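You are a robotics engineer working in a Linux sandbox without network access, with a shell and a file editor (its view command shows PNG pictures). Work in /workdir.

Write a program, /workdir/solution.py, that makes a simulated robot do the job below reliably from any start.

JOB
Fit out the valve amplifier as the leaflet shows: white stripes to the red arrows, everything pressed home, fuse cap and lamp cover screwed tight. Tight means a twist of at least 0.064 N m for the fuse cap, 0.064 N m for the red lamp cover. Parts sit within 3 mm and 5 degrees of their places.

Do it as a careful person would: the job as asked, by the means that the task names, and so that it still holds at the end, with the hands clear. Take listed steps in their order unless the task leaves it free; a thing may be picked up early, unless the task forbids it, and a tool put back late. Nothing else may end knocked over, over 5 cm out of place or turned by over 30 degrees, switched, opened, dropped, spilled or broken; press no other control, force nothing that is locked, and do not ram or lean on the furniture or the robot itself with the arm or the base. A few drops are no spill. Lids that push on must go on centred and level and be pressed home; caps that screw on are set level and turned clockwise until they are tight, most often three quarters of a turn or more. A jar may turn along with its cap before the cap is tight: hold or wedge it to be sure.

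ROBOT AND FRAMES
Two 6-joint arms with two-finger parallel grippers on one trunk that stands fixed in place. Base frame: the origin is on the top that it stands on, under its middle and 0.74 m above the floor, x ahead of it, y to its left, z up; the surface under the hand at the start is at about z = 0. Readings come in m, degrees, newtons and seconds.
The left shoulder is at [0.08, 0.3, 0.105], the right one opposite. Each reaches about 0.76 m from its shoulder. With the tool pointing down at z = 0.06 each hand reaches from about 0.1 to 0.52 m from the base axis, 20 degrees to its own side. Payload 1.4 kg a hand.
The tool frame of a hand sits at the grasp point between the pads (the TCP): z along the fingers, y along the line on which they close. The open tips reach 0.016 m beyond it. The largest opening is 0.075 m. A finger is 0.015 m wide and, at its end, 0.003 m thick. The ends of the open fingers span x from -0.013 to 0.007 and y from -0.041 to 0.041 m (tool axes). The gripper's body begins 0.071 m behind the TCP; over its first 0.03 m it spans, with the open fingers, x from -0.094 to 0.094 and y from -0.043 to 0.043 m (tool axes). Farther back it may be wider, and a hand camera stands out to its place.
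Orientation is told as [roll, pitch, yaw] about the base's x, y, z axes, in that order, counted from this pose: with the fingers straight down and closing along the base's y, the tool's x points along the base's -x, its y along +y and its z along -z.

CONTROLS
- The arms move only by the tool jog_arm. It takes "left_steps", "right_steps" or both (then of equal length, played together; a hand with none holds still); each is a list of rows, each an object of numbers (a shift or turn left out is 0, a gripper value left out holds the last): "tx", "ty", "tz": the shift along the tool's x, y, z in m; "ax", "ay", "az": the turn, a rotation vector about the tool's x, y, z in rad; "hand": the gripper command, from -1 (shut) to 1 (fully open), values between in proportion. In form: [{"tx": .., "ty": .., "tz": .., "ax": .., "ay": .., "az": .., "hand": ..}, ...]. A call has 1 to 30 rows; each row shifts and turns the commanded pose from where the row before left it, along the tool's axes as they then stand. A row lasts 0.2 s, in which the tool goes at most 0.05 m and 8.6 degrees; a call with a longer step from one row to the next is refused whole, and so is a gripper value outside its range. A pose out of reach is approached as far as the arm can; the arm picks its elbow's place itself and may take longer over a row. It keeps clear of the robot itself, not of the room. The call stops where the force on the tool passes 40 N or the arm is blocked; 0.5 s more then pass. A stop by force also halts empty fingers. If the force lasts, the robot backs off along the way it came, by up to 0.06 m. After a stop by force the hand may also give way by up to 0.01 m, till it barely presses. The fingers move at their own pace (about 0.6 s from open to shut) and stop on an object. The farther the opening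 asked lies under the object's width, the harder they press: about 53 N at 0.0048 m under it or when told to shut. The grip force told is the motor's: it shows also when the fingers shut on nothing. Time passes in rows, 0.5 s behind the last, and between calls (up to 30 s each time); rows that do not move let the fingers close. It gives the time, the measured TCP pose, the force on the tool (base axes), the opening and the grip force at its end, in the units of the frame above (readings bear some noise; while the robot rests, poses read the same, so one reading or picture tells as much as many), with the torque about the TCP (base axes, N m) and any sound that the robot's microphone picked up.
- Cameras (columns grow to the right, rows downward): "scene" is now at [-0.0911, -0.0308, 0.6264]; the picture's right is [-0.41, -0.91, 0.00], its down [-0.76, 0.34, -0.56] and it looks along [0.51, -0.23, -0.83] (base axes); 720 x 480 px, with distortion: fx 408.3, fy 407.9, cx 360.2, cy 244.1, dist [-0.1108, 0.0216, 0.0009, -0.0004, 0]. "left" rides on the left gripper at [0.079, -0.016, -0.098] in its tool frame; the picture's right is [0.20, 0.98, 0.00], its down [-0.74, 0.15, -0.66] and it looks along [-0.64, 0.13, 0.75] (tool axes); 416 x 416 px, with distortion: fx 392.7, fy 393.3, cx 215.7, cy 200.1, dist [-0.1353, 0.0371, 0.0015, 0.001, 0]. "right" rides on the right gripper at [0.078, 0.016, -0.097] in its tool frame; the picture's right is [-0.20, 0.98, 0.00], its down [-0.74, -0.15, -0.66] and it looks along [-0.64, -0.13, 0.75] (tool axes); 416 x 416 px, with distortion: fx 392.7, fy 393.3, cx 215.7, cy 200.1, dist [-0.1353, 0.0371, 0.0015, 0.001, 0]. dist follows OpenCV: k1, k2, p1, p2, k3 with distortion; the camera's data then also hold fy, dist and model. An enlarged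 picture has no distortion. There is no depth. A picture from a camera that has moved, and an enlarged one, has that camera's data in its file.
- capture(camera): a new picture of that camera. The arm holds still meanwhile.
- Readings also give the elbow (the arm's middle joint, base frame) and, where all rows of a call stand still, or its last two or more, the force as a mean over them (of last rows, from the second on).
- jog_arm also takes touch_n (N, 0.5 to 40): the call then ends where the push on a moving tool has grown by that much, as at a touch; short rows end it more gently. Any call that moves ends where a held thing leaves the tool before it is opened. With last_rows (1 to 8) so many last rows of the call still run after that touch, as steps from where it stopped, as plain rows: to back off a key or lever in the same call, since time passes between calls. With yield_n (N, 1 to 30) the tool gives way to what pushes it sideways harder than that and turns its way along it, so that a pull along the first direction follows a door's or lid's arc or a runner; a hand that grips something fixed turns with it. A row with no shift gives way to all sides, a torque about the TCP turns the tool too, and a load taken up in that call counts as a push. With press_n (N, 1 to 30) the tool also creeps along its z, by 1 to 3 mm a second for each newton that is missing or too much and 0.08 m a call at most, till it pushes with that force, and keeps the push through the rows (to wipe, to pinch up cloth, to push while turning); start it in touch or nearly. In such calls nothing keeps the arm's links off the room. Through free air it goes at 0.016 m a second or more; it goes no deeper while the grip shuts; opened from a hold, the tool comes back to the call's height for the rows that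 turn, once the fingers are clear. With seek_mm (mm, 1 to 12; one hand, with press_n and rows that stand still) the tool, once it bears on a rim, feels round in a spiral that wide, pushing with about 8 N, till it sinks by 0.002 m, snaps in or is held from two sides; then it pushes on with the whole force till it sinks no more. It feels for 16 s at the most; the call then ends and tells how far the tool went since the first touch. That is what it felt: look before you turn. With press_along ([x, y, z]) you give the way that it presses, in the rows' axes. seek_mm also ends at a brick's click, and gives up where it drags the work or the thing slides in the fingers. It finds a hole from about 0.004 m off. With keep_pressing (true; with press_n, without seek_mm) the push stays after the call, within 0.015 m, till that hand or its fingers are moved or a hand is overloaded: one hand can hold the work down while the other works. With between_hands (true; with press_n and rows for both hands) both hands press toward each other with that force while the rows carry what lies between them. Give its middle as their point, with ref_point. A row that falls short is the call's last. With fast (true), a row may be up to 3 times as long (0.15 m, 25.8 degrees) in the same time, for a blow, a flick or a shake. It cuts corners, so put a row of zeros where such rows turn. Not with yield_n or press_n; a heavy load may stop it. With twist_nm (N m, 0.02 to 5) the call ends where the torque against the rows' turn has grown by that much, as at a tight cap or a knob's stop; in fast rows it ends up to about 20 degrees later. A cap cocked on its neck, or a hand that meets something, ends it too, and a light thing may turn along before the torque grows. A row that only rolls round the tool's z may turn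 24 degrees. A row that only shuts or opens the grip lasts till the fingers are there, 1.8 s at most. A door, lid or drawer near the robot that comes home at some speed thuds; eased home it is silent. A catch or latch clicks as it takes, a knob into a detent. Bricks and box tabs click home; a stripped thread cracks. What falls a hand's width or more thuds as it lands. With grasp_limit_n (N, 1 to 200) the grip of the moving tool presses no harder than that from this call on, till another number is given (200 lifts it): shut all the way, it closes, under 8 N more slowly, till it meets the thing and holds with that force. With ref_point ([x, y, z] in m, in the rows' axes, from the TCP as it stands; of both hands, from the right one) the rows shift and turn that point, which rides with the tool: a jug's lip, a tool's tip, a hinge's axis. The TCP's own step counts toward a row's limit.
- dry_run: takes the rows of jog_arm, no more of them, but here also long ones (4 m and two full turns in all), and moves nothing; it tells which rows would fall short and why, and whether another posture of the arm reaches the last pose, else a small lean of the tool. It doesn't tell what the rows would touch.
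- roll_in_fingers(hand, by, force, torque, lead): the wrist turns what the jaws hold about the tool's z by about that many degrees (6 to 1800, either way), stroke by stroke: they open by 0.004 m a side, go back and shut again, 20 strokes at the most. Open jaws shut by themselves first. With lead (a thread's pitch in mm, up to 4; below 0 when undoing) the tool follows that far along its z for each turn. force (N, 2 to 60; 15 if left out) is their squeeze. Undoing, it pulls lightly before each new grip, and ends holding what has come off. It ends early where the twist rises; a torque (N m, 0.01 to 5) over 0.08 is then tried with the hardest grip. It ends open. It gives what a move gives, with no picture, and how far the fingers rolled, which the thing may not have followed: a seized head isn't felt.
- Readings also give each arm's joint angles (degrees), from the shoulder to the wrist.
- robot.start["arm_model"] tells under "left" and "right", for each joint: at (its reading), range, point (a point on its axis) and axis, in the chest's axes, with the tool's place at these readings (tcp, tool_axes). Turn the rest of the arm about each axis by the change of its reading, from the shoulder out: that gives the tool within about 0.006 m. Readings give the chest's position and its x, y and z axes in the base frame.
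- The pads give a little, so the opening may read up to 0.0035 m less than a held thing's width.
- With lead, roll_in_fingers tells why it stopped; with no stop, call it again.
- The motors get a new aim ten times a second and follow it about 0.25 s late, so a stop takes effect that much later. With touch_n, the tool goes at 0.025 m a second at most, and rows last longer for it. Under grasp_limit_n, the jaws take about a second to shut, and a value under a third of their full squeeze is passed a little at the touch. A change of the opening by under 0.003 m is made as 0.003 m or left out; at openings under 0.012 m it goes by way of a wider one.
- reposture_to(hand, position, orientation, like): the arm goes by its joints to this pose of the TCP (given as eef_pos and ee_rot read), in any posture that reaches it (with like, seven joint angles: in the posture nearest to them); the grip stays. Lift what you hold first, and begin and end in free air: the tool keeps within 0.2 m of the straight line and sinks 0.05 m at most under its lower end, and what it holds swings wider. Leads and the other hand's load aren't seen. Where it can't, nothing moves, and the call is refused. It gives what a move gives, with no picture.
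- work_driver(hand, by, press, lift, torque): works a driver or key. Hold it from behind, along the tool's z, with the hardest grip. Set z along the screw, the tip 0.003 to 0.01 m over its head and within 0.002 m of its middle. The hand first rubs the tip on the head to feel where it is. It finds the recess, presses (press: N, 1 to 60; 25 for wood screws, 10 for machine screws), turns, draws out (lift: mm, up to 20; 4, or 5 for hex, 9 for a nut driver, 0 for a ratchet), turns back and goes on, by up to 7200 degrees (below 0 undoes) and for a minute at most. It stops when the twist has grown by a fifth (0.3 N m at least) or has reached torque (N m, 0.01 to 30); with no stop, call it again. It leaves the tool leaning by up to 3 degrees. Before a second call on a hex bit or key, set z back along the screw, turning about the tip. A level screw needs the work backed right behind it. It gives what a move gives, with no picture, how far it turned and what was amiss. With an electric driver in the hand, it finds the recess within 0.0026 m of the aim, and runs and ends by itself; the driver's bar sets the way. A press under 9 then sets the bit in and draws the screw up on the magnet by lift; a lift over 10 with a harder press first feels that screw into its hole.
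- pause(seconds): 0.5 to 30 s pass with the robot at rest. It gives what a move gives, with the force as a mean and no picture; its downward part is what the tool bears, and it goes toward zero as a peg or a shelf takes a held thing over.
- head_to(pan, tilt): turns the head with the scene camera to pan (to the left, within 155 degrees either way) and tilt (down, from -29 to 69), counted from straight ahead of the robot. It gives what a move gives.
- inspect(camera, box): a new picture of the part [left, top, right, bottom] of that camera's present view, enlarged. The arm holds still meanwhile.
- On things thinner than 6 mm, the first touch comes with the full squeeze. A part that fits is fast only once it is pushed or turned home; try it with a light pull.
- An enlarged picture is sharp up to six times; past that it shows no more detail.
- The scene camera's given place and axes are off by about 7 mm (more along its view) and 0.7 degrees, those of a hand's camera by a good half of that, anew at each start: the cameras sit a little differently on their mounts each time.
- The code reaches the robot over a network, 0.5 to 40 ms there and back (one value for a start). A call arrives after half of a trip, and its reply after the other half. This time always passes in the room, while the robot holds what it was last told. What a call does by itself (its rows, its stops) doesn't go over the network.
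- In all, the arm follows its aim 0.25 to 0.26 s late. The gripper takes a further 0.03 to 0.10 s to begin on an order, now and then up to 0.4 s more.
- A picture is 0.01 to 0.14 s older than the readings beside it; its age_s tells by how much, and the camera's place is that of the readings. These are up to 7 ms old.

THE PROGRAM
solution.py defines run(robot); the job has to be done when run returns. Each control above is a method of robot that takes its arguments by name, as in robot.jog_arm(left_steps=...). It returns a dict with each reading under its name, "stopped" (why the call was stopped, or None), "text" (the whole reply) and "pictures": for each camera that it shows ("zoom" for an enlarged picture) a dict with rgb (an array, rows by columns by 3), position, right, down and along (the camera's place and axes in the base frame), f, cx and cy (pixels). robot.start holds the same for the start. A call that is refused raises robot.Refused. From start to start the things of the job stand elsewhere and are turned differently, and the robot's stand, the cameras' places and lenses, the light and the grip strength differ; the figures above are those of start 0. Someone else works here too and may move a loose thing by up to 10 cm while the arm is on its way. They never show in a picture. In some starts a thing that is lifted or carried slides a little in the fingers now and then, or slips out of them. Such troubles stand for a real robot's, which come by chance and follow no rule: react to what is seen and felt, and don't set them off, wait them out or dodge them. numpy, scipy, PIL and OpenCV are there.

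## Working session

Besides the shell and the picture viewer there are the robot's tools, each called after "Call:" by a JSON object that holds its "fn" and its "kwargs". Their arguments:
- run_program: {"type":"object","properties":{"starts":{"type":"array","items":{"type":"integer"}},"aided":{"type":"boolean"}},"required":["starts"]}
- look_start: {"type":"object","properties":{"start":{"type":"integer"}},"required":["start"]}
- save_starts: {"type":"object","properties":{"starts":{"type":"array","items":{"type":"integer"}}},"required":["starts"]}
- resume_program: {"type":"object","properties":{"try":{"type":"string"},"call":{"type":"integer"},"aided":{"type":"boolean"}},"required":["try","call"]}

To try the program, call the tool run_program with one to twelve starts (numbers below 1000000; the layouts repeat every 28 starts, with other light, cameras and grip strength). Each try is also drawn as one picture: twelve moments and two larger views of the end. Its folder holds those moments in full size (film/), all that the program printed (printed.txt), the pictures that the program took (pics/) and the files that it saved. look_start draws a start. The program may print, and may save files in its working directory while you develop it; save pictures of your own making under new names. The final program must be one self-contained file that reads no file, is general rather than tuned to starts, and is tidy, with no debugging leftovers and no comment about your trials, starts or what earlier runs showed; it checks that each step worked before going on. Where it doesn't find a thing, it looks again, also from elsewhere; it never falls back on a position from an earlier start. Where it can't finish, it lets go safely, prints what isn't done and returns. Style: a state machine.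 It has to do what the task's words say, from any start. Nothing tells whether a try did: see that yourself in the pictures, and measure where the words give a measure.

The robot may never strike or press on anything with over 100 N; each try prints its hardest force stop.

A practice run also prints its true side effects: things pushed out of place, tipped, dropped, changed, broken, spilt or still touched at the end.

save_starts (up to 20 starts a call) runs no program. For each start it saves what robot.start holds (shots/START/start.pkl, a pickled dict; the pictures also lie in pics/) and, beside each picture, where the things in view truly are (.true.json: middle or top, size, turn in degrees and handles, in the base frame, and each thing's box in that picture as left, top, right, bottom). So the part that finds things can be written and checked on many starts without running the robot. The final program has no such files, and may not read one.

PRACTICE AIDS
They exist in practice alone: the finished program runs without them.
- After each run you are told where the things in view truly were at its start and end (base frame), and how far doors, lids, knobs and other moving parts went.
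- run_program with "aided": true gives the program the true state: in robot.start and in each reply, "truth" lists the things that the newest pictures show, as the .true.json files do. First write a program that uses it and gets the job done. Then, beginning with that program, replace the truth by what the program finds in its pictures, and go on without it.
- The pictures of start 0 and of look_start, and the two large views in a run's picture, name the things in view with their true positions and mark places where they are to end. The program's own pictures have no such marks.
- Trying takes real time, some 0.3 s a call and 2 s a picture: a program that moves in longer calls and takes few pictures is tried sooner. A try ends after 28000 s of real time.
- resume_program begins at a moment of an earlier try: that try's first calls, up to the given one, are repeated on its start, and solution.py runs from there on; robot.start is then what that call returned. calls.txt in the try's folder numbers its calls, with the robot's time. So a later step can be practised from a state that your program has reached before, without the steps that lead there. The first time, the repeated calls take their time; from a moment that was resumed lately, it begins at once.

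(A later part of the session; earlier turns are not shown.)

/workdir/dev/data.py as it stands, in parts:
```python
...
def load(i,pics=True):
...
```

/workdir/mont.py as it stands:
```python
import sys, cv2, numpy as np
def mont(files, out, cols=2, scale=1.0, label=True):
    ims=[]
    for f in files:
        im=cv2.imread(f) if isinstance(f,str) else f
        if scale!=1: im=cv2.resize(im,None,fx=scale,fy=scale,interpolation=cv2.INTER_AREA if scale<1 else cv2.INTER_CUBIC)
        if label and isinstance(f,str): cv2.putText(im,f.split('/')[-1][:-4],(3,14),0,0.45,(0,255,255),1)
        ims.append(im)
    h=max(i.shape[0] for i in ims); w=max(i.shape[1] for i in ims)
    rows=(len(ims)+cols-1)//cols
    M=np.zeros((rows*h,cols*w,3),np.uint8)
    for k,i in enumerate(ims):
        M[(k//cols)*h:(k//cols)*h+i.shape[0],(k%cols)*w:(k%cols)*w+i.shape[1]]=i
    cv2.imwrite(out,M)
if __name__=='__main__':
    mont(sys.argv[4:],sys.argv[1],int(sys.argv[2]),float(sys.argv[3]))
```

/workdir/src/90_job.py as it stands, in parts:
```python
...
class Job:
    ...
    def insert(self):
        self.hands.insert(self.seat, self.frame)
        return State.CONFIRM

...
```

```bash
cd /workdir; sed -n '596,790p' runs/044_start100/log.txt | grep -v "search cpu" | cut -c1-210
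```

```text
1246 choose cpu 0.4 === pilot bulb at [ 124.8 -196.8   12.9] stands 1 may_seat 1 cost 0.9 right
1251    check #144 q 0.80 moved [-0.3  1.6 -1.1] stripe 0 or 1 
1257    check #145 q 0.75 moved [-1.1 -1.8  0.7] stripe 0 or 1 
1257    level -0.5 -> [-0.   0.   0.2]
1257 approach cpu 1.0 
1263    settled in 5.3 s [-0.6  1.4 26. ]
1264    take w 0.0 miss [-0.   1.2  8.8] F [ 1.6 -0.6  5.8] toolz [ 15.4   4.3 -98.7] lean 8
1264 TROUBLE in grasp : the fingers did not close on the pilot bulb
1266 recover cpu 0.0 
1266 choose cpu 0.5 === pilot bulb at [ 123.5 -197.1   12.7] stands 1 may_seat 1 cost 1.5 right
1269    check #146 q 0.19 moved [0. 0. 0.] stripe 0 or 1 
1269    REFOUND #147 q 0.56 moved [  4.2 -15.9  -4.4] tilt 95
1275    check #148 q 0.56 moved [-6.9 27.1 -2.3] stripe 0 or 1 
1275    level 3.7 -> [ 0.  -0.  -1.5]
1275 approach cpu 6.2 
1282    settled in 2.5 s [-1.4  0.4  0.6]
1283    take w 7.2 miss [-1.3  0.6  0.7] F [-0.3  1.   0.1] toolz [  2.7  -6.  -99.8] lean 89
1284    inhand #149 q 0.75 reg 0 stripe 1 d [ 0.3 -3.9  3.5] [ 8.2 -0.7 -0. ] foot [ 124.  -197.6   30.6] 
1284 grasp cpu 0.3 
1289 carry cpu 0.6 -> lay [-167.5  117.4    4.3] toolz [  8.2 -12.8 -98.8]
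1289    inhand #150 q 0.75 reg 0 stripe 1 d [-0.5 -0.3  0. ] [ 0.3 -0.3 -0. ] foot [-168.2  118.6   24. ] 
1293 set_down cpu 0.3 
1293 choose cpu 2.7 === pilot bulb at [-161.   106.1    4.5] stands 0 may_seat 1 cost 9.8 right
1298    check #151 q 0.55 moved [-3.1  3.7 -1.6] stripe 0 or 1 
1303    check #152 q 0.61 moved [0.7 0.9 2.4] stripe 0 or 1 
1303    level 0.9 -> [-0.  -0.  -0.3]
1303 approach cpu 6.4 
1310    settled in 3.7 s [-0.   0.4 -0.4]
1311    take w 8.2 miss [0.2 0.6 0.1] F [-0.7 -0.1  2.5] toolz [ -6.3  13.9 -98.8] lean 80
1312    inhand #153 q 0.62 reg 0 stripe 1 d [-0.3 -1.3  2.3] [ 6.1 -0.4 -0. ] foot [-169.9  118.5   34.2] 
1312 grasp cpu 0.3 
1318 carry cpu 0.6 -> lay [-229.4  145.     4.3] toolz [  2.4  -3.9 -99.9]
1318    inhand #154 q 0.63 reg 0 stripe 1 d [ 0.2 -0.5 -0.6] [ 0.2 -0.1 -0. ] foot [-231.7  147.9   21.5] 
1323 set_down cpu 0.3 
1323 choose cpu 2.5 === pilot bulb at [-235.9  156.3    4.5] stands 0 may_seat 1 cost 9.8 right
1329    check #155 q 0.51 moved [-0.9  1.6 -0.4] stripe 0 or 1 
1335    check #156 q 0.64 moved [0.  0.1 2.3] stripe 0 or 1 
1335    level 1.9 -> [ 0.   0.  -0.8]
1335 approach cpu 5.8 
1343    settled in 4.9 s [-1.1  0.9 -0.1]
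1344    take w 8.0 miss [-0.9  0.5 -0.6] F [-0.4  0.4  3. ] toolz [   0.9   -1.3 -100. ] lean 88
1345    inhand #157 q 0.65 reg 0 stripe 1 d [-0.7 -1.2  2.6] [ 5.3 -0.2 -0. ] foot [-233.   150.8   34.4] 
1345 grasp cpu 0.3 
1347 carry cpu 0.1 -> lay [-224.7  149.7    4.3] toolz [ -5.3   2.3 -99.8]
1347    inhand #158 q 0.65 reg 0 stripe 1 d [ 0.5 -0.5 -0.1] [ 0.1 -0.3 -0. ] foot [-227.3  151.6   21. ] 
1352 set_down cpu 0.3 
1352 choose cpu 2.4 === pilot bulb at [-235.9  156.3    4.5] stands 0 may_seat 1 cost 9.8 right
1355    check #159 q 0.48 moved [-2.1  1.  -1.5] stripe 0 or 1 
1360    check #160 q 0.58 moved [1.  0.2 2.1] stripe 0 or 1 
1360    level 0.5 -> [ 0.   0.  -0.2]
1360 approach cpu 6.7 
1367    take w 7.8 miss [-0.6  0.4 -1.4] F [0.1 0.1 3.8] toolz [ -7.8   4.5 -99.6] lean 95
1368    inhand #161 q 0.60 reg 0 stripe 1 d [-0.8  0.6  0.1] [0.1 1.2 0. ] foot [-225.6  151.9   34.1] 
1368 grasp cpu 0.4 
1374 carry cpu 0.7 -> lay [-247.6  156.3    5.6] toolz [ 50.6  -0.6 -86.2]
1374    inhand #162 q 0.63 reg 0 stripe 1 d [ 0.1 -0.1 -0.2] [ 0.2 -0.2 -0. ] foot [-248.8  157.7   22.8] 
1380 set_down cpu 0.4 
1380 choose cpu 0.4 === pilot bulb at [-235.9  156.3   11.3] stands 0 may_seat 1 cost 1.9 right
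1382    check #163 q 0.58 moved [-0.2  0.4 -1. ] stripe 0 or 1 
1387    check #164 q 0.67 moved [-0.9 -0.3  0.3] stripe 0 or 1 
1387    level 0.7 -> [-0.  -0.  -0.3]
1387 approach cpu 5.5 
1394    settled in 3.6 s [-1.1  0.6 -0.6]
1395    take w 8.2 miss [-1.4  0.2 -0.6] F [ 1.2 -1.3  3. ] toolz [-47.9  -0.9 -87.8] lean 60
1396    inhand #165 q 0.60 reg 0 stripe 1 d [ 0.3 -0.3  0. ] [-0.1  0.6 -0. ] foot [-241.4  161.1   33.8] 
1396 grasp cpu 0.3 
1401 carry cpu 0.3 -> lay [-148.8  381.1    5.6] toolz [  6.9  -0.7 -99.8]
1401    inhand #166 q 0.70 reg 0 stripe 1 d [-1.  -7.1  0.8] [-7.6  0.2 -0. ] foot [-152.2  381.6   16.8] 
1402    inhand #167 q 0.69 reg 0 stripe 1 d [-0.1 -0.3 -0.6] [-0.4 -0.3  0. ] foot [-150.7  383.    19.1] 
1403    inhand #168 q 0.67 reg 0 stripe 1 d [-0.  -0.4  0.4] [0.  0.2 0. ] foot [-150.   380.9   20.3] 
1408 set_down cpu 0.8 
1408 choose cpu 0.4 === pilot bulb at [-160.5  381.1   11.3] stands 0 may_seat 1 cost 1.8 right
1410    check #169 q 0.51 moved [ 1.9  3.7 -1.1] stripe 0 or 1 
1414    check #170 q 0.69 moved [ 0.1 -1.2  1.1] stripe 0 or 1 
1414    level 1.4 -> [-0.   0.  -0.6]
1414 approach cpu 5.2 
1420    settled in 2.5 s [-0.1  1.2 -1.2]
1421    take w 8.2 miss [ 0.2  1.4 -1.3] F [-0.4  1.2  1.6] toolz [ 45.5  -1.3 -89. ] lean 62
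1422    inhand #171 q 0.69 reg 0 stripe 1 d [-0.7 -9.2  0.3] [-8.8  0.5 -0. ] foot [-148.   385.4   23. ] 
1422 grasp cpu 0.3 
1428 carry cpu 0.7 -> SEAT [ -63.7 -148.    60. ] toolz [ 69.2 -39.6 -60.3]
1428    inhand #172 q 0.75 reg 0 stripe 1 d [-0.1  0.2 -0.5] [0.3 0.2 0. ] foot [ -65.1 -145.7   90.5] 
1428    holder [ -62.3 -147.8   55.5] d [1.4 0.2 0. ]
1432    hover miss [ 0.  -0.4  4.3]
1437    push 4.0 foot [ -64.7 -145.2   65.9] F [ 0.4 -1.9  5.8]
1438    ! jog_arm right hand out of reach, approached as far as the arm can: row 2 (row 2: the arm would meet the robot's body; short by 0.004 m and 1.0 degrees)
1438      rows [[-28, -48, 158, 23, 91, 1], [-28, -49, 159, 24, 91, 2]]
1438    push 6.0 foot [ -73.1 -141.1   53.1] F [-3.5  0.5 -2.1]
1439    slide [-0.9  0.5  0. ] -> True foot [ -72.6 -141.2   54.2] aim [ -62.3 -147.8   60. ]
1442    hover miss [0.4 0.2 0.4]
1445    touch_rim -> True foot [ -58.7 -143.6   66.3] aim [ -62.3 -147.8   60. ]
1445    inhand #173 q 0.56 reg 0 stripe 1 d [-0.1  2.1  0.2] [0.2 0.2 0. ] foot [ -60.5 -142.6   66.5] 
1445    holder [ -62.3 -147.8   55.5] d [0. 0. 0.]
1448    hover miss [-0.4 -0.2  0.7]
1452    push 4.0 foot [ -62.6 -147.5   66.6] F [1.  0.8 3.2]
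1454    push 6.0 foot [ -62.8 -147.3   66. ] F [ 0.4 -0.5  4.4]
1454    slide [-0.9  0.5  0. ] -> False foot [ -62.8 -147.3   66. ] aim [ -62.3 -147.8   60. ]
1454    inhand #174 q 0.53 reg 0 stripe 1 d [  1.7   4.8 -11.8] [-0.9 -1.2  0. ] foot [ -66.1 -143.5   54.2] 
1454    holder [ -62.3 -147.8   55.5] d [0. 0. 0.]
1460    hover miss [-0.5  0.4 -1.7]
1465    push 4.0 foot [ -67.9 -145.6   54.7] F [0.5 0.5 3. ]
1465    slide [-0.9  0.5  0. ] -> True foot [ -66.  -146.8   56.3] aim [ -62.9 -149.    60. ]
1468 insert cpu 1.4 
1468    tipped fit q 0.27 tilt 20 (plain 0.19)
1468    CONFIRM #175 pilot bulb q 0.19 d [-2.4  0.4 -1.7] tilt 0.2  
1468 confirm cpu 0.4 
1472    tipped fit q 0.50 tilt 41 (plain 0.24)
1472    CONFIRM #176 pilot bulb q 0.24 d [-1.6 -0.3 -2.5] tilt 1.2  
1472 TROUBLE in look_again : the pilot bulb does not show in its seat
1472    GIVE UP pilot bulb [ -62.3 -147.8   70. ]
1472 recover cpu 0.0 
1477 choose cpu 0.0 
1482 check_chassis cpu 0.1 
1482 choose cpu 4.2 
1482 choose cpu 4.3 
1482 choose cpu 4.2 
1496 check_chassis cpu 0.1 
1504    rack scene n 8 True el 57 d [-0.7 -0.9] 0.2 cam moved [0.4 0.  0.5] [ 0. -0.  0.]
1504 survey cpu 4.6 ['pilot bulb'] unseen 1189
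1551 choose cpu 7.8 === pilot bulb at [ -16.7 -136.3   68.7] stands 1 may_seat 1 cost 9.7 right
1561    check #177 q 0.57 moved [7.8 2.4 0.9] stripe 0 or 1 
1561 TROUBLE in approach : there is no hold on the pilot bulb
1561 recover cpu 0.0 
1561 choose cpu 8.0 === pilot bulb at [ -18.2 -119.7   68.2] stands 1 may_seat 1 cost 10.0 right
1576    check #178 q 0.34 moved [0. 0. 0.] stripe 0 or 1 
1576    REFOUND #179 q 0.60 moved [ -3.1 -11.2  -8.8] tilt 89
1586    check #180 q 0.60 moved [-0.5 -0.6  0.7] stripe 0 or 1 
1586    level 0.1 -> [-0.  0. -0.]
1586 approach cpu 9.6 
1593    settled in 2.5 s [ 1.1 -1.2  0.1]
1594    take w 7.8 miss [-0.  -0.6  0.1] F [ 0.3 -1.4  3.2] toolz [  0.1   5.6 -99.8] lean 87
1596    inhand #181 q 0.66 reg 0 stripe 1 d [ 0.7 -3.3  1.4] [ 3.2 -2.6 -0.1] foot [ -21.3 -131.9   88.9] 
1596 grasp cpu 0.3 
1598 carry cpu 0.1 -> lay [-230.3 -307.5    4.3] toolz [  -0.1   -1.5 -100. ]
1598    inhand #182 q 0.55 reg 0 stripe 1 d [-0.   1.2 -0.9] [ 1.  -0.3 -0. ] foot [-226.9 -306.7   28.6] 
1603 set_down cpu 0.4 
1603 choose cpu 4.7 === pilot bulb at [-236.8 -318.7    4.5] stands 0 may_seat 1 cost 9.7 right
1610    check #183 q 0.62 moved [1.2 2.2 0.2] stripe 0 or 1 
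1615    check #184 q 0.64 moved [0.9 0.1 2. ] stripe 0 or 1 
1615    level 2.3 -> [-0.   0.  -0.9]
1615 approach cpu 2.9 
1619    take w 8.2 miss [ 0.9 -0.7 -0.1] F [-0.6 -0.9  0.7] toolz [ 12.3  20.9 -97. ] lean 75
1620    inhand #185 q 0.63 reg 0 stripe 1 d [-0.6 -7.6  1.5] [-2.7 -0.   0. ] foot [-223.3 -296.1   27. ] 
1620 grasp cpu 0.3 
1623 carry cpu 0.1 -> lay [-223.8 -318.8    4.3] toolz [ 29.3   1.4 -95.6]
1623    inhand #186 q 0.63 reg 0 stripe 1 d [-0.7 -0.4  0.5] [-0.1  1.  -0. ] foot [-222.5 -316.3   21.7] 
1628 set_down cpu 0.3 
1628 choose cpu 1.3 === pilot bulb at [-236.8 -318.7    4.5] stands 0 may_seat 1 cost 9.4 right
1631    check #187 q 0.63 moved [4.5 0.7 0.4] stripe 0 or 1 
1634    check #188 q 0.64 moved [-0.4 -1.1  0.2] stripe 0 or 1 
1634    level 0.7 -> [ 0.   0.  -0.3]
1634 approach cpu 2.6 
1640    settled in 5.1 s [-0.7 -1.2  2.2]
1642    take w 7.7 miss [-0.2 -0.7  2.2] F [-1.3  2.6  6.4] toolz [ 65.1  -0.4 -75.9] lean 48
1643    inhand #189 q 0.67 reg 0 stripe 1 d [-0.6 -7.1 -1.3] [-4.  -0.1  0. ] foot [-239.2 -318.2   21.7] 
1643 grasp cpu 0.3 
1646 carry cpu 0.2 -> stand [-161.5 -168.9    0. ] toolz [  0.2 -69.6 -71.8]
1646    inhand #190 q 0.64 reg 0 stripe 1 d [ 0.3  0.2 -0.6] [-0.6 -0.3  0. ] foot [-160.3 -169.8   20.9] 
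1651 set_down cpu 0.3 
1651 choose cpu 0.5 === pilot bulb at [-161.5 -168.9   13. ] stands 1 may_seat 1 cost 0.5 right
1653    check #191 q 0.66 moved [1.  5.5 0.4] stripe 0 or 1 
1653    level 0.4 -> [-0.   0.  -0.2]
1653 approach cpu 0.2 
1656    take w 7.8 miss [0.9 0.2 0.2] F [ 1.  -1.5  1.2] toolz [  4.3 -16.6 -98.5] lean 8
1658    inhand #192 q 0.72 reg 0 stripe 1 d [-0.1 -1.2 -0.2] [-1.7  1.8 -0. ] foot [-162.7 -159.    32.5] 
1658 grasp cpu 0.3 
1660 carry cpu 0.1 -> SEAT [ -63.7 -148.    60. ] toolz [ 10.7  -5.9 -99.2]
1660    inhand #193 q 0.71 reg 0 stripe 1 d [-0.8  0.   0.1] [-0.5  0.6 -0. ] foot [ -66.8 -149.8   90.9] 
1660    holder [ -63.1 -147.9   55.5] d [0.6 0.1 0. ]
1664    hover miss [0.1 0.2 0.6]
1669    push 4.0 foot [ -63.2 -148.3   57.7] F [-0.6  0.3 -0.3]
1669    slide [-0.8  0.5  0. ] -> True foot [ -63.  -148.8   56.8] aim [ -63.1 -147.9   60. ]
1672 insert cpu 0.3 
1672    CONFIRM #194 pilot bulb q 0.81 d [-0.2  0.1  0.4] tilt 2.1  
1672 confirm cpu 0.2 
```

```bash
cd /workdir; cat src/80_eyes.py
```

```text
# ----------------------------------------------------------------------------
# Moving the arms about, and looking
# ----------------------------------------------------------------------------

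class Arms:
    """Moves one arm at a time among all that is known, with the other one parked."""

    def __init__(self, rig, bench):
        self.rig, self.bench = rig, bench
        self.side, self.held, self.grip = "right", None, None
        self.unexplored = [box(bench.site, (-0.2, -0.6, -0.1), (0.5, 0.6, 0.11))]

    def router(self, side, opening):
        on_tool, other = hand_spheres(side, opening), other_side(side)
        if self.held and side == self.side:
            spheres = self.held.spheres()
            on_tool = np.vstack([on_tool, np.column_stack([apply(self.grip, spheres[:, :3]), spheres[:, 3]])])
        return Router(side, self.bench.obstacles([self.held]) + self.unexplored + idle_arm(other, self.rig.joints(other)), on_tool)

    def move(self, side, goal, opening=None, tries=3):
        router = self.router(side, min(self.rig.width(side), opening or FULL_OPENING))
        rows = router.rows(router.route(self.rig.joints(side), goal))
        self.rig.calibration.local[side] = 0.0
        try:
            self.rig.jog(side, rows, opening, fast=True)
        except Astray:
            if tries == 1:
                raise
            self.get_clear(side)
            self.move(side, goal, opening, tries - 1)
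        self.rig.relax(side)

    def get_clear(self, side):
        """Takes a hand that the robot has held back a little way off from the robot's own body."""
        rig, ways = self.rig, unit(circle(12) + np.array([0.2, 0.8, 2.0])[:, None, None] * UP).reshape(-1, 3)
        joints = joints_for(side, shifted(rig.tool(side), 0.03 * ways))
        joints = joints[joint_margin(joints) > 0]
        if len(joints) and own_arm_gaps(side, rig.joints(side))[0] < 0.02:
            solid, wrist, own = self.router(side, rig.width(side)).all_gaps(joints)
            best = np.argmax(np.minimum(own, 0.04) + 3 * np.minimum(np.minimum(solid, wrist), 0.008))
            with contextlib.suppress(Astray):
                rig.jog(side, np.linspace(rig.joints(side), joints[best], 4)[1:])
            rig.relax(side)

    def park(self, side):
        if sweep(self.rig.joints(side), PARK) > 1:
            self.move(side, PARK)

    def park_both(self):
        for side in (self.side, other_side(self.side)):
            self.park(side)

    def can_reach(self, goal):
        try:
            self.router(self.side, self.rig.width(self.side)).route(self.rig.joints(self.side), goal)
        except Trouble:
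            return False
        return True

    def travel(self, side, goal, opening=None):
        self.park(other_side(side))
        self.side = side
        self.move(side, goal, opening)
        self.rig.adrift.add(side)
        self.rig.relax(side)

    def follow(self):
        """Brings the held part's pose up to date; returns the tool's."""
        tool = self.rig.tool(self.side)
        self.held.frame = tool @ self.grip
        return tool

    def views(self, side, point, distances):
        """Postures in which the hand's camera looks at a point from clear air, and its poses there."""
        swing, slope, roll, distance = (grid.ravel() for grid in np.meshgrid(
            heading(circle(18)), np.array([5, 20, 35, 48]) * DEG, heading(circle(18)), distances))
        turns = axis_turn(2, swing) @ axis_turn(1, slope) @ axis_turn(2, roll) @ TOOL_DOWN
        cameras = pose(turns, point + distance[:, None] * (0.12 * turns[..., 1] - turns[..., 2]))
        joints = joints_for(side, cameras @ inverse(self.rig.calibration.mount(side)))
        good = np.flatnonzero(joint_margin(joints) > 6 * DEG)
        router = self.router(side, self.rig.width(side)) if self.held else empty_hand(side, FULL_OPENING, self.bench.obstacles() + self.unexplored)
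        good = good[router.gaps(joints[good]) > 0.025]
        return joints[good], cameras[good]


class Eyes:
    """Keeps the bench and the calibration up to date from pictures."""

    def __init__(self, rig, bench, arms):
        self.rig, self.bench, self.arms = rig, bench, arms
        self.gains = {camera: np.ones(3) for camera in rig.lenses}
        self.unseen = np.zeros((0, 3))

    def screens(self, camera, without=(), fixtures=None):
        rig, solids = self.rig, list(self.bench.fixtures() if fixtures is None else fixtures)
        solids += [solid for part in self.bench.parts if part.sure and part not in without for solid in part.solids()]
        solids += [solid for side in SIDES for solid in arm_solids(side, rig.joints(side))[:1 if side == camera else None]]
        fingers = [corners for side in SIDES for corners in finger_corners(rig.tool(side), rig.width(side))]
        return Screens([solid.corners() for solid in solids] + fingers)

    def sight(self, picture, without=(), fixtures=None):
        screens = self.screens(picture.camera, without, fixtures)
        gains = white_balance(picture, self.bench.site, screens)
        if gains is not None:
            self.gains[picture.camera] = gains
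        return Sight(picture, self.gains[picture.camera], screens)

    def register(self, picture, reach):
        """Takes in the marks of the chassis that a picture shows; returns how many."""
        return self.rig.calibration.take_in(picture, self.screens(picture.camera), reach)

    # Calibrating

    def look_at_chassis(self):
        self.rig.turn_head(self.bench.chassis[:3, 3])
        return self.rig.look_closely("scene", apply(self.bench.chassis, [(x, y, DECK_Z) for x in (-0.09, 0.09) for y in (-0.17, 0.17)]))

    def check_chassis(self):
        """Sees whether the chassis has been pushed."""
        if self.rig.calibration.seek_chassis(self.look_at_chassis(), self.screens("scene")):
            self.bench.push_chassis(self.rig.calibration.chassis)

    def calibrate(self):
        rig, bench = self.rig, self.bench
        if not self.register(self.look_at_chassis(), 0.025):
            raise Trouble("the chassis does not show clearly")
        for side in SIDES:
            bench.move_chassis(rig.calibration.chassis)
            self.calibrate_arm(side)
        rig.calibration.fix_chassis()
        bench.move_chassis(rig.calibration.chassis)

    def calibrate_arm(self, side):
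        """Looks at the chassis in postures that differ as much as they can."""
        rig, used, pictures, good = self.rig, [], [], 0
        for y in (0.1, -0.1, 0.05, -0.05, 0.0, 0.1, -0.1, 0.05, -0.05):
            joints, cameras = self.arms.views(side, apply(self.bench.chassis, (0, y + 0.03 * SIDES[side], DECK_Z)), (0.22, 0.28, 0.36))
            if len(joints) and good < 5:
                novelty = np.min([np.minimum(abs(joints - before)[:, 3:], 50 * DEG).sum(1) for before in used], 0) if used else 0
                best = np.argmin(8 * cameras[:, 2, 3] + 4 * cameras[:, 2, 2] + sweep(joints, rig.joints(side)) / 10 - novelty / (30 * DEG))
                used.append(joints[best])
                self.arms.travel(side, joints[best], FULL_OPENING)
                pictures.append(rig.look(side))
                good += self.register(pictures[-1], 0.025) > 0
        self.arms.park(side)
        rig.calibration.take_in_fingertips(pictures + [rig.look(side)], rig.width(side))
        if good < 2:
            raise Trouble(f"the {side} hand's camera does not find the chassis")

    # Finding parts

    def survey(self):
        """Goes over the whole mat with the head's camera."""
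        rig, bench, wide, tiles = self.rig, self.bench, [], []
        for y in (-0.39, -0.165, 0.51, 0.285, 0.06):
            wide.append(rig.turn_head(apply(bench.site, (0, y, 0))))
            for x in (-0.23, 0, 0.24):
                tile = rig.look_closely("scene", apply(bench.site, [(x + u, y + v, 0.02) for u in (-0.12, 0.12) for v in (-0.113, 0.113)]), 0.05)
                if tile:
                    self.register(tile, 0.012)
                    tiles.append(tile)
        rig.calibration.head_moved()
        for picture in wide + tiles:
            rig.calibration.locate(picture)
        sights = [self.sight(picture, fixtures=bench.fixtures()[:-4]) for picture in wide + tiles]
        bench.rack = fit_outline(sights, bench.rack, board_outline(RACK_HALF, RACK_TOP), "wood")
        bench.tray = fit_outline(sights, bench.tray, board_outline(TRAY_HALF, TRAY_TOP), "wood")
        bench.leaflet = fit_outline(sights, bench.leaflet, leaflet_outline, "pale")
        sights, screens = sights[len(wide):], self.screens("scene")
        for sight in sights:
            sight.screens = screens
        self.find_rack(max(sights, key=lambda sight: len(rack_holes(sight, bench.rack)[0])), 0.02)
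        self.arms.unexplored, self.unseen = [], bench.ground_cells()
        self.take_stock(sights)

    def take_stock(self, sights):
        """Adds the missing parts that show to the bench, in the place of doubtful ones, and strikes off the ground that was seen."""
        bench = self.bench
        bench.parts = [part for part in bench.parts if part.sure or not any(sight.sees(part.middle) for sight in sights)]
        fuse = find_fuse(sights, bench) if bench.missing(FUSE) else None
        bench.parts += [fuse] if fuse else []
        kinds = KINDS
        while kinds:
            found = [part for part in find_parts(sights, bench, list(filter(bench.missing, kinds)))
                     if not any(overlap(part, other) or overlap(other, part) for other in bench.parts)]
            bench.parts += found
            kinds = [kind for kind in KINDS if any(part.kind is kind and part.sure for part in found)]
        ranked = sorted((part for part in bench.parts if not part.suspect), key=lambda part: -part.quality - part.handled)
        spare = [part for kind in KINDS for part in [part for part in ranked if part.kind is kind][kind.count:]]
        bench.parts = [part for part in bench.parts if part not in spare]
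        for sight in sights:
            pixels = sight.picture.project(self.unseen)
            bare = (sight.share(pixels, COLOURS.index("ground")) > 0.6) | (sight.picture.camera != "scene")
            self.unseen = self.unseen[~(bare & sight.picture.holds(pixels, 25) & sight.sees(self.unseen))]

    def review(self, picture, chosen=None):
        """Measures the loose parts that a hand's picture shows whole, gives up those that are gone, and takes in new ones."""
        sight = self.sight(picture)
        for part in self.bench.loose():
            sight.screens = self.screens(picture.camera, [part])
            whole = sight.sees(part.corners() + 0.002 * UP).mean() > 0.8 and picture.scale_at(part.middle) < 0.0009
            if part is chosen or whole and not part.examined and not part.in_rack:
                met = (seek_near if part is chosen else refit)(sight, self.bench, part)
                part.quality = max(met, part.quality)
                if met < DOUBTFUL * part.kind.least:
                    self.give_up(part)
        if chosen in self.bench.parts:
            self.bench.parts = [part for part in self.bench.parts if part is chosen or part.handled or not overlap(chosen, part)]
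        sight.screens = self.screens(picture.camera)
        self.take_stock([sight])

    def give_up(self, part):
        """Strikes a part off the bench and marks the ground round it to be searched."""
        self.bench.parts.remove(part)
        self.bench.has_lost |= part.handled and beside(self.bench.deck, DECK_HALF, part.middle) < 0.03
        cells = self.bench.ground_cells()
        far = np.linalg.norm((self.unseen - part.middle)[:, :2], axis=1) >= 0.13
        self.unseen = np.vstack([self.unseen[far], cells[np.linalg.norm((cells - part.middle)[:, :2], axis=1) < 0.13]])

    def search(self):
        """Looks with a hand's camera at the likeliest ground not yet seen; returns whether there was any."""
        rig, bench = self.rig, self.bench
        sure = [solid for part in bench.parts if part.sure for solid in part.solids()]
        while len(self.unseen):
            weights = bench.chance_of_parts(self.unseen) * (gaps(sure, self.unseen[:, None], 0.006, floor=False) > 0)
            for part in bench.parts:
                weights += (not part.sure) * 5 * (np.linalg.norm(self.unseen - part.middle, axis=1) < 0.025)
            apart = np.linalg.norm(self.unseen[:, None] - self.unseen, axis=-1)
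            centre = np.argmax((apart < 0.07) @ weights)
            if weights[apart[centre] < 0.07].sum() < 2:
                break
            target, near, choices = self.unseen[centre], apart[centre] < 0.16, []
            screens = Screens([solid.corners() for solid in bench.fixtures() + sure])
            for side in SIDES:
                joints, cameras = self.arms.views(side, target, (0.24, 0.32))
                effort = sweep(joints, rig.joints(side)) / 60 + 0.1 * (side != self.arms.side)
                for index in np.argsort(effort + cameras[:, 2, 2])[:120:2]:
                    pixels = rig.lenses[side].project(self.unseen[near], cameras[index])
                    shows = rig.lenses[side].holds(pixels, 30) & (pixels[:, 1] < 280) & ~screens.hide(cameras[index, :3, 3], self.unseen[near])
                    choices.append((weights[near] @ shows * np.exp(-effort[index]), side, joints[index]))
            gain, side, joints = max(choices, key=lambda choice: choice[0], default=(0, None, None))
            if gain > 1:
                self.arms.travel(side, joints, FULL_OPENING)
                picture = rig.look(side)
                self.register(picture, 0.008)
                self.review(picture)
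                self.unseen = self.unseen[np.linalg.norm(self.unseen - target, axis=1) > 0.02]
                return True
            self.unseen = self.unseen[apart[centre] > 0.04]
        return False

    # Looking at the rack

    def find_rack(self, sight, doubt):
        """Measures the rack, which may be off by so much; returns whether enough of its holes show."""
        holes, pixels = rack_holes(sight, self.bench.rack)
        rack = self.rig.calibration.take_in_rack(sight.picture, self.bench.rack, holes, pixels, doubt) if len(holes) > 1 else None
        if rack is not None:
            self.bench.move_rack(rack)
        return rack is not None

    def look_at_rack(self, posture):
        """Measures the rack from above, past the held part, with the arm near to the posture in which it is to work there."""
        rig, arms, side = self.rig, self.arms, self.arms.side
        holes = apply(self.bench.rack, np.insert(RACK_HOLES, 2, RACK_TOP + 0.002, axis=1))
        joints, cameras = arms.views(side, holes.mean(0), (0.24, 0.3))
        mount = rig.calibration.mount(side)
        points = apply(mount @ inverse(cameras), (holes[:, None] + 0.014 * circle(4)).reshape(-1, 3))
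        hand = Screens(finger_corners(pose(), rig.width(side)) + [Part(arms.held.kind, arms.grip).corners()])
        lens, screens = rig.lenses[side], Screens([solid.corners() for solid in self.bench.obstacles([arms.held])])
        shows = lens.holds(lens.project(points, mount), 4) & ~hand.hide(mount[:3, 3], points)
        shows = shows.reshape(len(joints), -1, 4).all(-1)
        costs = abs(joints - posture) @ (3, 1, 1, 1, 2, 1) / (30 * DEG)
        near = np.argsort(costs - shows.sum(1))[:30]
        counts = [np.sum(shows[index] & ~screens.hide(cameras[index, :3, 3], holes)) for index in near]
        for index in near[np.argsort(costs[near] - 5 * np.sqrt(counts))][:9:4]:
            if arms.can_reach(joints[index]):
                arms.travel(side, joints[index])
                arms.follow()
                if self.find_rack(self.sight(self.look_with_hand()), 0.008):
                    return

    # Looking at one part

    def look_with_hand(self):
        picture = self.rig.look(self.arms.side)
        self.register(picture, 0.008)
        return picture

    def look_at(self, part):
        """A sight of a part through the hand's camera, enlarged if the part is small."""
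        sight = self.sight(self.look_with_hand(), [part])
        picture = self.rig.look_closely(self.arms.side, part.corners(), 0.018) if part.kind.length < 0.05 else None
        return self.sight(picture, [part]) if picture else sight

    def view(self, part):
        """Brings a hand's camera to a clear view of a part's side, and of its end if that tells which way round it is."""
        rig, choices = self.rig, []
        screens, slant = Screens([solid.corners() for solid in self.bench.obstacles([part])]), 0.6 if part.kind is SHIELD else 0.0
        for side, distances in itertools.product(SIDES, ((0.2, 0.26), (0.33, 0.4))):
            joints, cameras = self.arms.views(side, part.middle, distances)
            facing = unit(cameras[:, :3, 3] - part.middle) @ part.frame[:3, 2]
            costs = sweep(joints, rig.joints(side)) / 15 + (side != self.arms.side) + 4 * np.maximum(abs(abs(facing) - slant), 0.3 - slant / 3)
            for index in np.argsort(costs)[:40]:
                upper_arm = Screens([idle_arm(side, joints[index])[0].corners()])
                hidden = np.any([some.hide(cameras[index, :3, 3], part.corners() + 0.002 * UP) for some in (screens, upper_arm)], 0).mean()
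                choices.append((costs[index] + 10 * hidden + 15 * distances[0], side, joints[index]))
        if choices:
            _, side, joints = sorted(choices, key=lambda choice: choice[0])[min(7 * part.setbacks, len(choices) - 1)]
            self.arms.travel(side, joints, FULL_OPENING)

    def examine(self, part):
        self.view(part)
        self.review(self.look_with_hand(), part)
        if part not in self.bench.parts:
            raise Trouble(f"no {part.kind.name} shows where it was expected")
        part.examined = True

    def check(self, part):
        """Measures a part once more from just short of the hold on it."""
        bench, sight = self.bench, self.look_at(part)
        if part.in_rack:
            self.find_rack(sight, 0.005)
        met = seek_near(sight, bench, part, 0.002)
        if met < DOUBTFUL * part.kind.least and not part.seat and sight.sees(part.corners() + 0.002 * UP).mean() > 0.45:
            part.examined = False
            raise Trouble(f"the {part.kind.name} does not show from above the hold")
        foot, axis = bench.rested(part)
        if met > part.kind.least and not part.seat:
            part.frame = self.rig.calibration.take_in_level(sight.picture, part.middle, foot[2] + axis[2] * part.kind.length / 2) @ part.frame

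    def look_in_hand(self, target=None, level=None):
        """Measures how the part sits between the fingers, with its foot on the level if that is known.

        Returns the sight, which also takes in the target.
        """
        arms, rig, part = self.arms, self.rig, self.arms.held
        arms.follow()
        picture = self.look_with_hand()
        tool = arms.follow()
        if part.kind.length < 0.05:
            picture = rig.look_closely(arms.side, np.vstack([part.corners()] + ([] if target is None else [target])), 0.008) or picture
        sight = self.sight(picture, [part])
        if fit_held(sight, part, tool) < 0.5 * part.kind.least:
            raise Mistaken(f"what the fingers hold does not look like the {part.kind.name}")
        if level is not None:
            ray = part.frame[:3, 3] - sight.eye
            part.frame = shifted(part.frame, ray * np.clip((level - part.frame[2, 3]) / ray[2], -0.015, 0.015))
        if part.kind.stripe:
            find_stripe(sight, part)
        arms.grip = inverse(tool) @ part.frame
        sight.screens = self.screens(arms.side, fixtures=[])
        return sight

    def find_holder(self, sight, kind, place):
        """Where the foot of a holder on the deck shows."""
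        moves = 0.0018 * np.eye(6)[:2]
        frame, met = fit_edges(sight, kind, pose(place=place), place, moves)
        if met < kind.least:
            wider, better = fit_near(sight, kind, pose(place=place), place, moves, np.vstack([1.5 * circle(6), 3 * circle(12)])[:, :2])
            frame, met = (wider, better) if better > max(met + 0.15, kind.least + 0.05) else (frame, met)
        return frame[:3, 3] if met > DOUBTFUL * kind.least else place

    def find_seated(self, part):
        """A part in its seat as the hand's camera shows it from close by, or None where no such part shows."""
        sight = self.look_at(part)
        moves, starts = np.diag([0.001, 0.001, 0.0015, 1.5 * DEG, 1.5 * DEG, 0]), np.vstack([2 * circle(4), -1.5 * UP, 2.5 * UP])
        frame, met = fit_near(sight, part.kind, part.frame, part.frame[:3, 3], moves, starts @ np.eye(3, 6))
        if part.kind.length < 0.05 and met < part.kind.least:
            tipped, better = fit_tipped(sight, part.kind, part.frame)
            frame, met = (tipped, better) if better > max(met + 0.15, part.kind.least) else (frame, met)
        seen = Part(part.kind, frame)
        if part.kind.stripe:
            find_stripe(sight, seen)
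        return seen if met > 0.85 * part.kind.least else None
```

```bash
cd /workdir; sed -n '943,954p;976,990p' runs/044_start100/log.txt | cut -c1-420; echo; grep -n -B7 -A4 "passed its limit" runs/044_start109/log.txt | cut -c1-400; rm -f /tmp/a.png; python mont.py /tmp/a.png 3 0.5 runs/044_start100/m/14[456].jpg
```

```text
2033 choose cpu 2.0 === cream knob at [-123.4  -77.7    8.6] stands 1 may_seat 1 cost 1.2 right
2039    check #226 q 0.64 moved [1.1 0.3 0.2] stripe 0 or 1 
2044    check #227 q 0.79 moved [-1.9 -0.2 -0.9] stripe 0 or 1 
2044    level -0.7 -> [ 0.  -0.   0.3]
2044 approach cpu 1.2 
2047    ! jog_arm stops so far: 1, the hardest at 47 N | stopped in row 4 (right hand): the force on the tool passed its limit at 47 N (the readings are from after the stop); the commanded pose is now the measured one
2047 TROUBLE in grasp : the right arm has stopped: stopped in row 4 (right hand): the force on the tool passed its limit at 47 N (the readings are from after the stop); the commanded pose is now the measured one
2050 recover cpu 0.0 
2050 search cpu 0.0 [] unseen 169
2050 choose cpu 0.0 
2054 check_chassis cpu 0.1 
2054 choose cpu 2.0 === cream knob at [ 220.8 -278.3    8.2] stands 1 may_seat 1 cost 1.6 right
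2094 choose cpu 1.0 === cream knob at [-124.2  -77.6    8.1] stands 1 may_seat 1 cost 1.8 right
2098    check #233 q 0.69 moved [ 1.4 -0.4  0.4] stripe 0 or 1 
2102    check #234 q 0.85 moved [1.1 1.3 0.2] stripe 0 or 1 
2102    level 0.2 -> [-0.   0.  -0.1]
2102 approach cpu 0.9 
2106    settled in 2.5 s [-0.9  0.4 -0.8]
2107    take w 18.2 miss [-0.6  0.  -0.8] F [-0.6  0.2  0.1] toolz [ 45.6  26.6 -84.9] lean 32
2108    inhand #235 q 0.70 reg 0 stripe 1 d [0.6 0.3 0.3] [-0.  -0.3  0. ] foot [-139.4  -85.6   28. ] 
2108 grasp cpu 0.3 
2110 carry cpu 0.2 -> SEAT [-63.5  -6.   59. ] toolz [ 27.3  46.4 -84.3]
2110    inhand #236 q 0.52 reg 13 stripe 1 d [-0.7 -0.2  0.1] [ 0.  -0.2 -0. ] foot [-63.2  -5.   85. ] 
2110    holder [-63.8  -5.2  55.5] d [-0.3  0.8  0. ]
2117    hover miss [ 0.1 -1.  -0. ]
2122    push 4.0 foot [-64.1  -5.5  61.3] F [ 1.5 -0.4  0.6]
2123    slide [-1.   0.2  0. ] -> True foot [-63.3  -4.9  61. ] aim [-63.8  -5.2  59. ]

749-1431    inhand #175 q 0.78 reg 0 stripe 1 d [ 0.2 -0.  -0.1] [-0.2  0.  -0. ] foot [-170.2 -343.7   25.5] 
750-1437 set_down cpu 0.8 
751-1437 choose cpu 1.1 === red lamp cover at [-183.2 -343.8    9.8] stands 0 may_seat 1 cost 2.9 right
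752-1440    check #176 q 0.91 moved [-0.7  4.7 -0.5] stripe 0 or 1 
753-1445    check #177 q 0.89 moved [-0.6 -0.8 -1.3] stripe 0 or 1 
754-1445    level -1.6 -> [0.  0.  0.6]
755-1445 approach cpu 0.7 
756:1447    ! jog_arm stops so far: 1, the hardest at 40 N | stopped in row 2 (right hand): the force on the tool passed its limit at 40 N (the readings are from after the stop); the commanded pose is now the measured one
757:1447 TROUBLE in grasp : the right arm has stopped: stopped in row 2 (right hand): the force on the tool passed its limit at 40 N (the readings are from after the stop); the commanded pose is now the measured one
758-1449 recover cpu 0.0 
759-1449 search cpu 0.0 [] unseen 330
760-1449 choose cpu 1.1 === red lamp cover at [-184.5 -340.4    8.8] stands 0 may_seat 1 cost 3.6 right
761-1452    check #178 q 0.90 moved [-0.1 -0.2  1.3] stripe 0 or 1 
```

View /tmp/a.png

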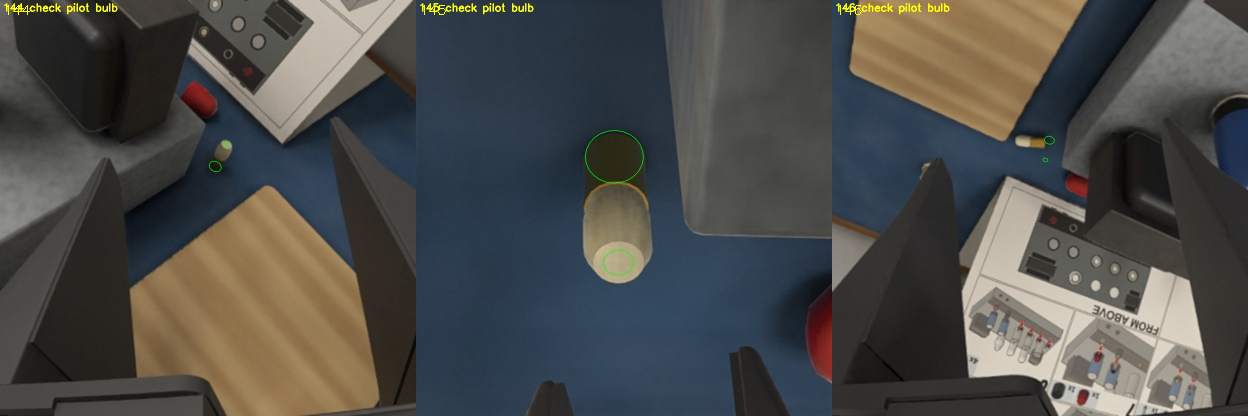

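```bash
cd /workdir; cat dev/wrap.py | head -90; python - <<'E'
import pickle,sys
sys.path.insert(0,'/workdir/dev')
from data import *
d=pickle.load(open('/workdir/runs/044_start100/m/145.pkl','rb'))
print(type(d), d.keys() if isinstance(d,dict) else [type(x) for x in d])
E
cat dev/rec.py
```

```text
"""Dev harness: logs states, saves annotated pictures and a record of looks."""
import sys,time,pickle,warnings,traceback,os; sys.path.insert(0,'/workdir/dev'); warnings.simplefilter('ignore')
import sol
from sol import *
np.set_printoptions(precision=1,suppress=True,linewidth=220)
_f=open('log.txt','w'); _t=time.time(); J=[None]; TR=[[]]; TC=[None]; N=[0]; LIMIT=[1500]
def L(*a): print('%4.0f'%(J[0].rig.reply['clock'] if J[0] else 0),*a,file=_f,flush=True)
def extra(r): return ' | '.join(l for l in r['text'].split('\n') if not l.startswith(('left_','right_','chest','head','clock','left joints','right joints','truth')))
def around(obj,name,after=None,before=None):
    f=getattr(obj,name)
    def g(*a,**k):
        s=before(*a,**k) if before else None
        r=f(*a,**k)
        if after: after(r,s,*a,**k)
        return r
    setattr(obj,name,g)
def ch(p): return apply(inverse(J[0].bench.chassis),p)*1000
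def truth_of(part):
    if TC[0] is None or J[0].bench is None: return None
    G=J[0].bench.chassis@inverse(TC[0]); T=[(apply(G,t['centre']),t) for t in TR[0] if t['name']==part.kind.name and 'centre' in t]
    if not T: return None
    c,t=min(T,key=lambda e:np.linalg.norm(e[0]-part.middle)); return c,wrap(t.get('yaw',0)*DEG+heading(G[:3,0])),t.get('tilt')
def vs(part):
    t=truth_of(part)
    return '' if t is None else 'err %s tyaw %.0f/%.0f ttilt %s'%((part.middle-t[0])*1000,t[1]/DEG,heading(part.frame[:3,0 if part.stands else 2])/DEG,t[2])
def line(im,p,pts,col,closed=False):
    px=p.project(pts)
    if px.min()>-3000: cv2.polylines(im,[np.round((px*2+.5)*16).astype(np.int32)],closed,col,1,cv2.LINE_AA,4)
def outline(im,p,kind,frame,col):
    for h in (0,kind.length) if not kind.stripe else (.002,.014,.033,kind.length):
        line(im,p,apply(frame,kind.radius_at(h)*circle(24)+h*UP),col,True)
    if kind.stripe: line(im,p,apply(frame,[(.0143,0,.012),(.0143,0,.016)]),(0,0,255))
def shot(tag,sight,part,**k):
    N[0]+=1; p=sight.picture; im=cv2.resize(p.rgb[...,::-1].copy(),None,fx=2,fy=2,interpolation=cv2.INTER_CUBIC)
    outline(im,p,part.kind,part.frame,(0,255,0)); cv2.putText(im,'%d %s %s'%(N[0],tag,part.kind.name),(5,22),0,.7,(0,255,255),2)
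    os.makedirs('m',exist_ok=True); cv2.imwrite('m/%03d.jpg'%N[0],im); rig=J[0].rig; B=J[0].bench
    d=dict(p.__dict__); d['rgb']=cv2.imencode('.png',p.rgb)[1]
    pickle.dump(dict(roots=dict(TRUE_ROOTS),tag=tag,pic=d,kind=part.kind.name,frame=part.frame,truth=truth_of(part),gains=J[0].eyes.gains[p.camera],joints={s:rig.joints(s) for s in SIDES},width={s:rig.width(s) for s in SIDES},
      chassis=B.chassis,rack=B.rack,tray=B.tray,leaflet=B.leaflet,parts=[(q.kind.name,q.frame,q.quality,q.fitted) for q in B.parts if q is not part],**k),open('m/%03d.pkl'%N[0],'wb'))
    return '#%d'%N[0]
def harness(robot,steps=None,kinds=None):
    job=Job(robot); J[0]=job; rig=job.rig
    if steps:
        for s in job.seats: s.done=s.step not in steps or bool(kinds and s.kind not in kinds)
    FO=lambda side:np.array(rig.reply[side+'_contact_force'])
    def jogged(side,joints,*a,**k): Q['jog']=np.reshape(joints,(-1,6))
    around(rig,'jog',before=jogged)
    def called(r,s,control,**k):
        if 'truth' in r and control in('capture','inspect'):
            TR[0]=r['truth']
            for t in r['truth']:
                if t['name']=='amplifier chassis': TC[0]=flat_pose(*t['centre'][:2],(t['yaw']+90)*DEG)@pose(place=(-.0045,.002,0))
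        if r.get('stopped') or 'heard' in r['text'] or 'out of reach' in r['text']: L('   !',control,extra(r)[:300])
        if 'out of reach' in r['text'] and control=='jog_arm': L('     rows',np.round(Q['jog'][::3]/DEG).astype(int).tolist())
    around(rig,'call',called)
    for st in State:
        if st is State.DONE: continue
        def make(st,f):
            def g():
                t=time.process_time()
                if rig.reply['clock']>LIMIT[0] and st is State.CHOOSE: L('TIME LIMIT'); return State.FINISH
                if rig.reply['clock']>LIMIT[0]+150: raise RuntimeError('time limit')
                try: r=f()
                except Trouble as e: L('TROUBLE in',st.value,':',e); raise
                B=job.bench; x=''
                if st in(State.SURVEY,State.SEARCH): x=str([k.name for k in KINDS if B.missing(k)])+' unseen %d'%len(job.eyes.unseen)
                if st is State.CHOOSE and r is State.APPROACH: x='=== %s at %s stands %d may_seat %d cost %.1f %s'%(job.part.kind.name,ch(job.part.middle),job.part.stands,job.may_seat,job.pick.cost,job.pick.side)
                if st is State.CARRY: x='-> %s %s'%('SEAT' if isinstance(job.place,Seat) else 'hole' if isinstance(job.place,Hole) else 'stand' if job.frame[2,2]>.8 else 'lay',ch(job.frame[:3,3]))+' toolz %s'%(rig.tool(job.arms.side)[:3,2]*100)
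                L(st.value,'cpu %.1f'%(time.process_time()-t),x); return r
            return g
        setattr(job,st.value,make(st,getattr(job,st.value)))
    def refitted(r,s,sight,bench,part,*a):
        if sight.picture.camera!='scene' and part is job.part: L('   check',shot('check',sight,part,prior=s),'q %.2f'%r,'moved',(part.frame[:3,3]-s[:3,3])*1000,'stripe',int(part.stripe_seen),'or',int(part.oriented),vs(part))
    around(sol,'refit',refitted,lambda sight,bench,part,*a:part.frame.copy())
    def sought(r,s,sight,bench,part,*a):
        if part.frame is not Q.get('refitted'): L('   REFOUND',shot('check',sight,part,prior=s),'q %.2f'%r,'moved',(part.middle-apply(s,part.kind.length/2*UP))*1000,'tilt %.0f'%(np.arccos(part.frame[2,2])/DEG))
    Q={}
    around(sol,'refit',lambda r,s,sight,bench,part,*a:part is job.part and Q.update(refitted=part.frame))
    around(sol,'seek_near',sought,lambda sight,bench,part,*a:part.frame.copy())
    around(Arms,'get_clear',lambda r,s,a,side:L('   GET CLEAR',s,'->',own_arm_gaps(side,rig.joints(side))*1000),lambda a,side:own_arm_gaps(side,rig.joints(side))*1000)
    _fs=sol.find_stripe
    def held(r,s,sight,part,tool):
        Q.update(held=r)
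        if r<.5*part.kind.least: L('   MISTAKEN',shot('hand',sight,part,prior=part.frame,level=None),'q %.2f'%r,vs(part))
    around(sol,'fit_held',held); around(sol,'find_stripe',lambda r,s,*a:Q.update(stripe=r))
    around(Eyes,'register',lambda r,s,*a:Q.update(reg=r))
    around(Bench,'push_chassis',None,lambda b,c:L('   CHASSIS PUSHED',step_between(b.chassis,c)*1000))
    around(Eyes,'give_up',lambda r,s,e,part:L('   GIVE UP',part.kind.name,ch(part.middle)))
    around(rig.calibration,'take_in_level',lambda r,s,p,point,level:L('   level %.1f'%((point[2]-level)*1000),'->',(apply(r,point)-point)*1000))
    def looked(r,s,eyes,target=None,level=None):
<class 'dict'> dict_keys(['roots', 'tag', 'pic', 'kind', 'frame', 'truth', 'gains', 'joints', 'width', 'chassis', 'rack', 'tray', 'leaflet', 'parts', 'prior'])
from data import *
KIND={k.name:k for k in KINDS+[FUSE_POST,LAMP_POST]}
def recs(pattern,tags=None,kinds=None):
    out=[]
    for f in sorted(glob.glob('/workdir/runs/'+pattern+'/m/*.pkl')):
        d=pickle.load(open(f,'rb'))
        if (tags and d['tag'] not in tags) or (kinds and not any(k in d['kind'] for k in kinds)): continue
        d['p']=thaw(d['pic']); d['name']=f.split('/')[3].replace('start','')+'#'+f[-7:-4]; out.append(d)
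    return out
def bench_for(d):
    TRUE_ROOTS.update(d.get('roots',TOLD_ROOTS))
    B=Bench(d['chassis']); B.rack,B.tray,B.leaflet=d['rack'],d['tray'],d['leaflet']; B.parts=[Part(KIND[n],f,quality=q,fitted=x) for n,f,q,x in d['parts']]; return B
def sight_for(d,B=None):
    B=B or bench_for(d); return Sight(d['p'],d['gains'],Screens(bodies_for(d,B,d['p'].camera)+[s.corners() for p in B.parts if p.sure for s in p.solids()]))
def unroll(p,frame,zr,half,res=.00008):
    """picture resampled on the plane through the axis that faces the camera"""
    F=along_axis(frame[:3,2],frame[:3,3],p.frame[:3,3]-frame[:3,3])
    z,y=np.meshgrid(np.arange(*zr,res),np.arange(-half,half,res))
    return np.ascontiguousarray(sample(p.rgb,p.project(apply(F,np.stack([0*y,y,z],-1))))[...,::-1])
def overlay(d,kind,frame,s,size=460,text=''):
    p=d['p']; loc,_=CONTOURS[kind].edges(apply(inverse(frame),p.frame[:3,3]),max(kind.radius/MM/14,.4)); P=apply(frame,loc); ok=s.sees(P); px=p.project(P[ok] if ok.any() else P)
    c=(px.min(0)+px.max(0))/2; k=size/(np.ptp(px,axis=0).max()*1.15+10); M=np.array([[k,0,size/2-k*c[0]],[0,k,size/2-k*c[1]]])
    im=cv2.warpAffine(p.rgb[...,::-1].copy(),M,(size,size),flags=cv2.INTER_CUBIC); im=(255*(im/255)**.75).astype(np.uint8)
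    for x in (px-c)*k+size/2: cv2.circle(im,tuple(np.round(x*16).astype(int)),12,(0,255,0),-1,cv2.LINE_AA,4)
    cv2.putText(im,d['name']+' '+text,(3,14),0,.45,(0,255,255)); return im
def shape_of(d):
    k=KIND[d['kind']]; return FUSE_IN_STAND if k is FUSE and abs(d['frame'][2,3]-TRAY_TOP)<.003 and d['tag']!='hand' else k
```

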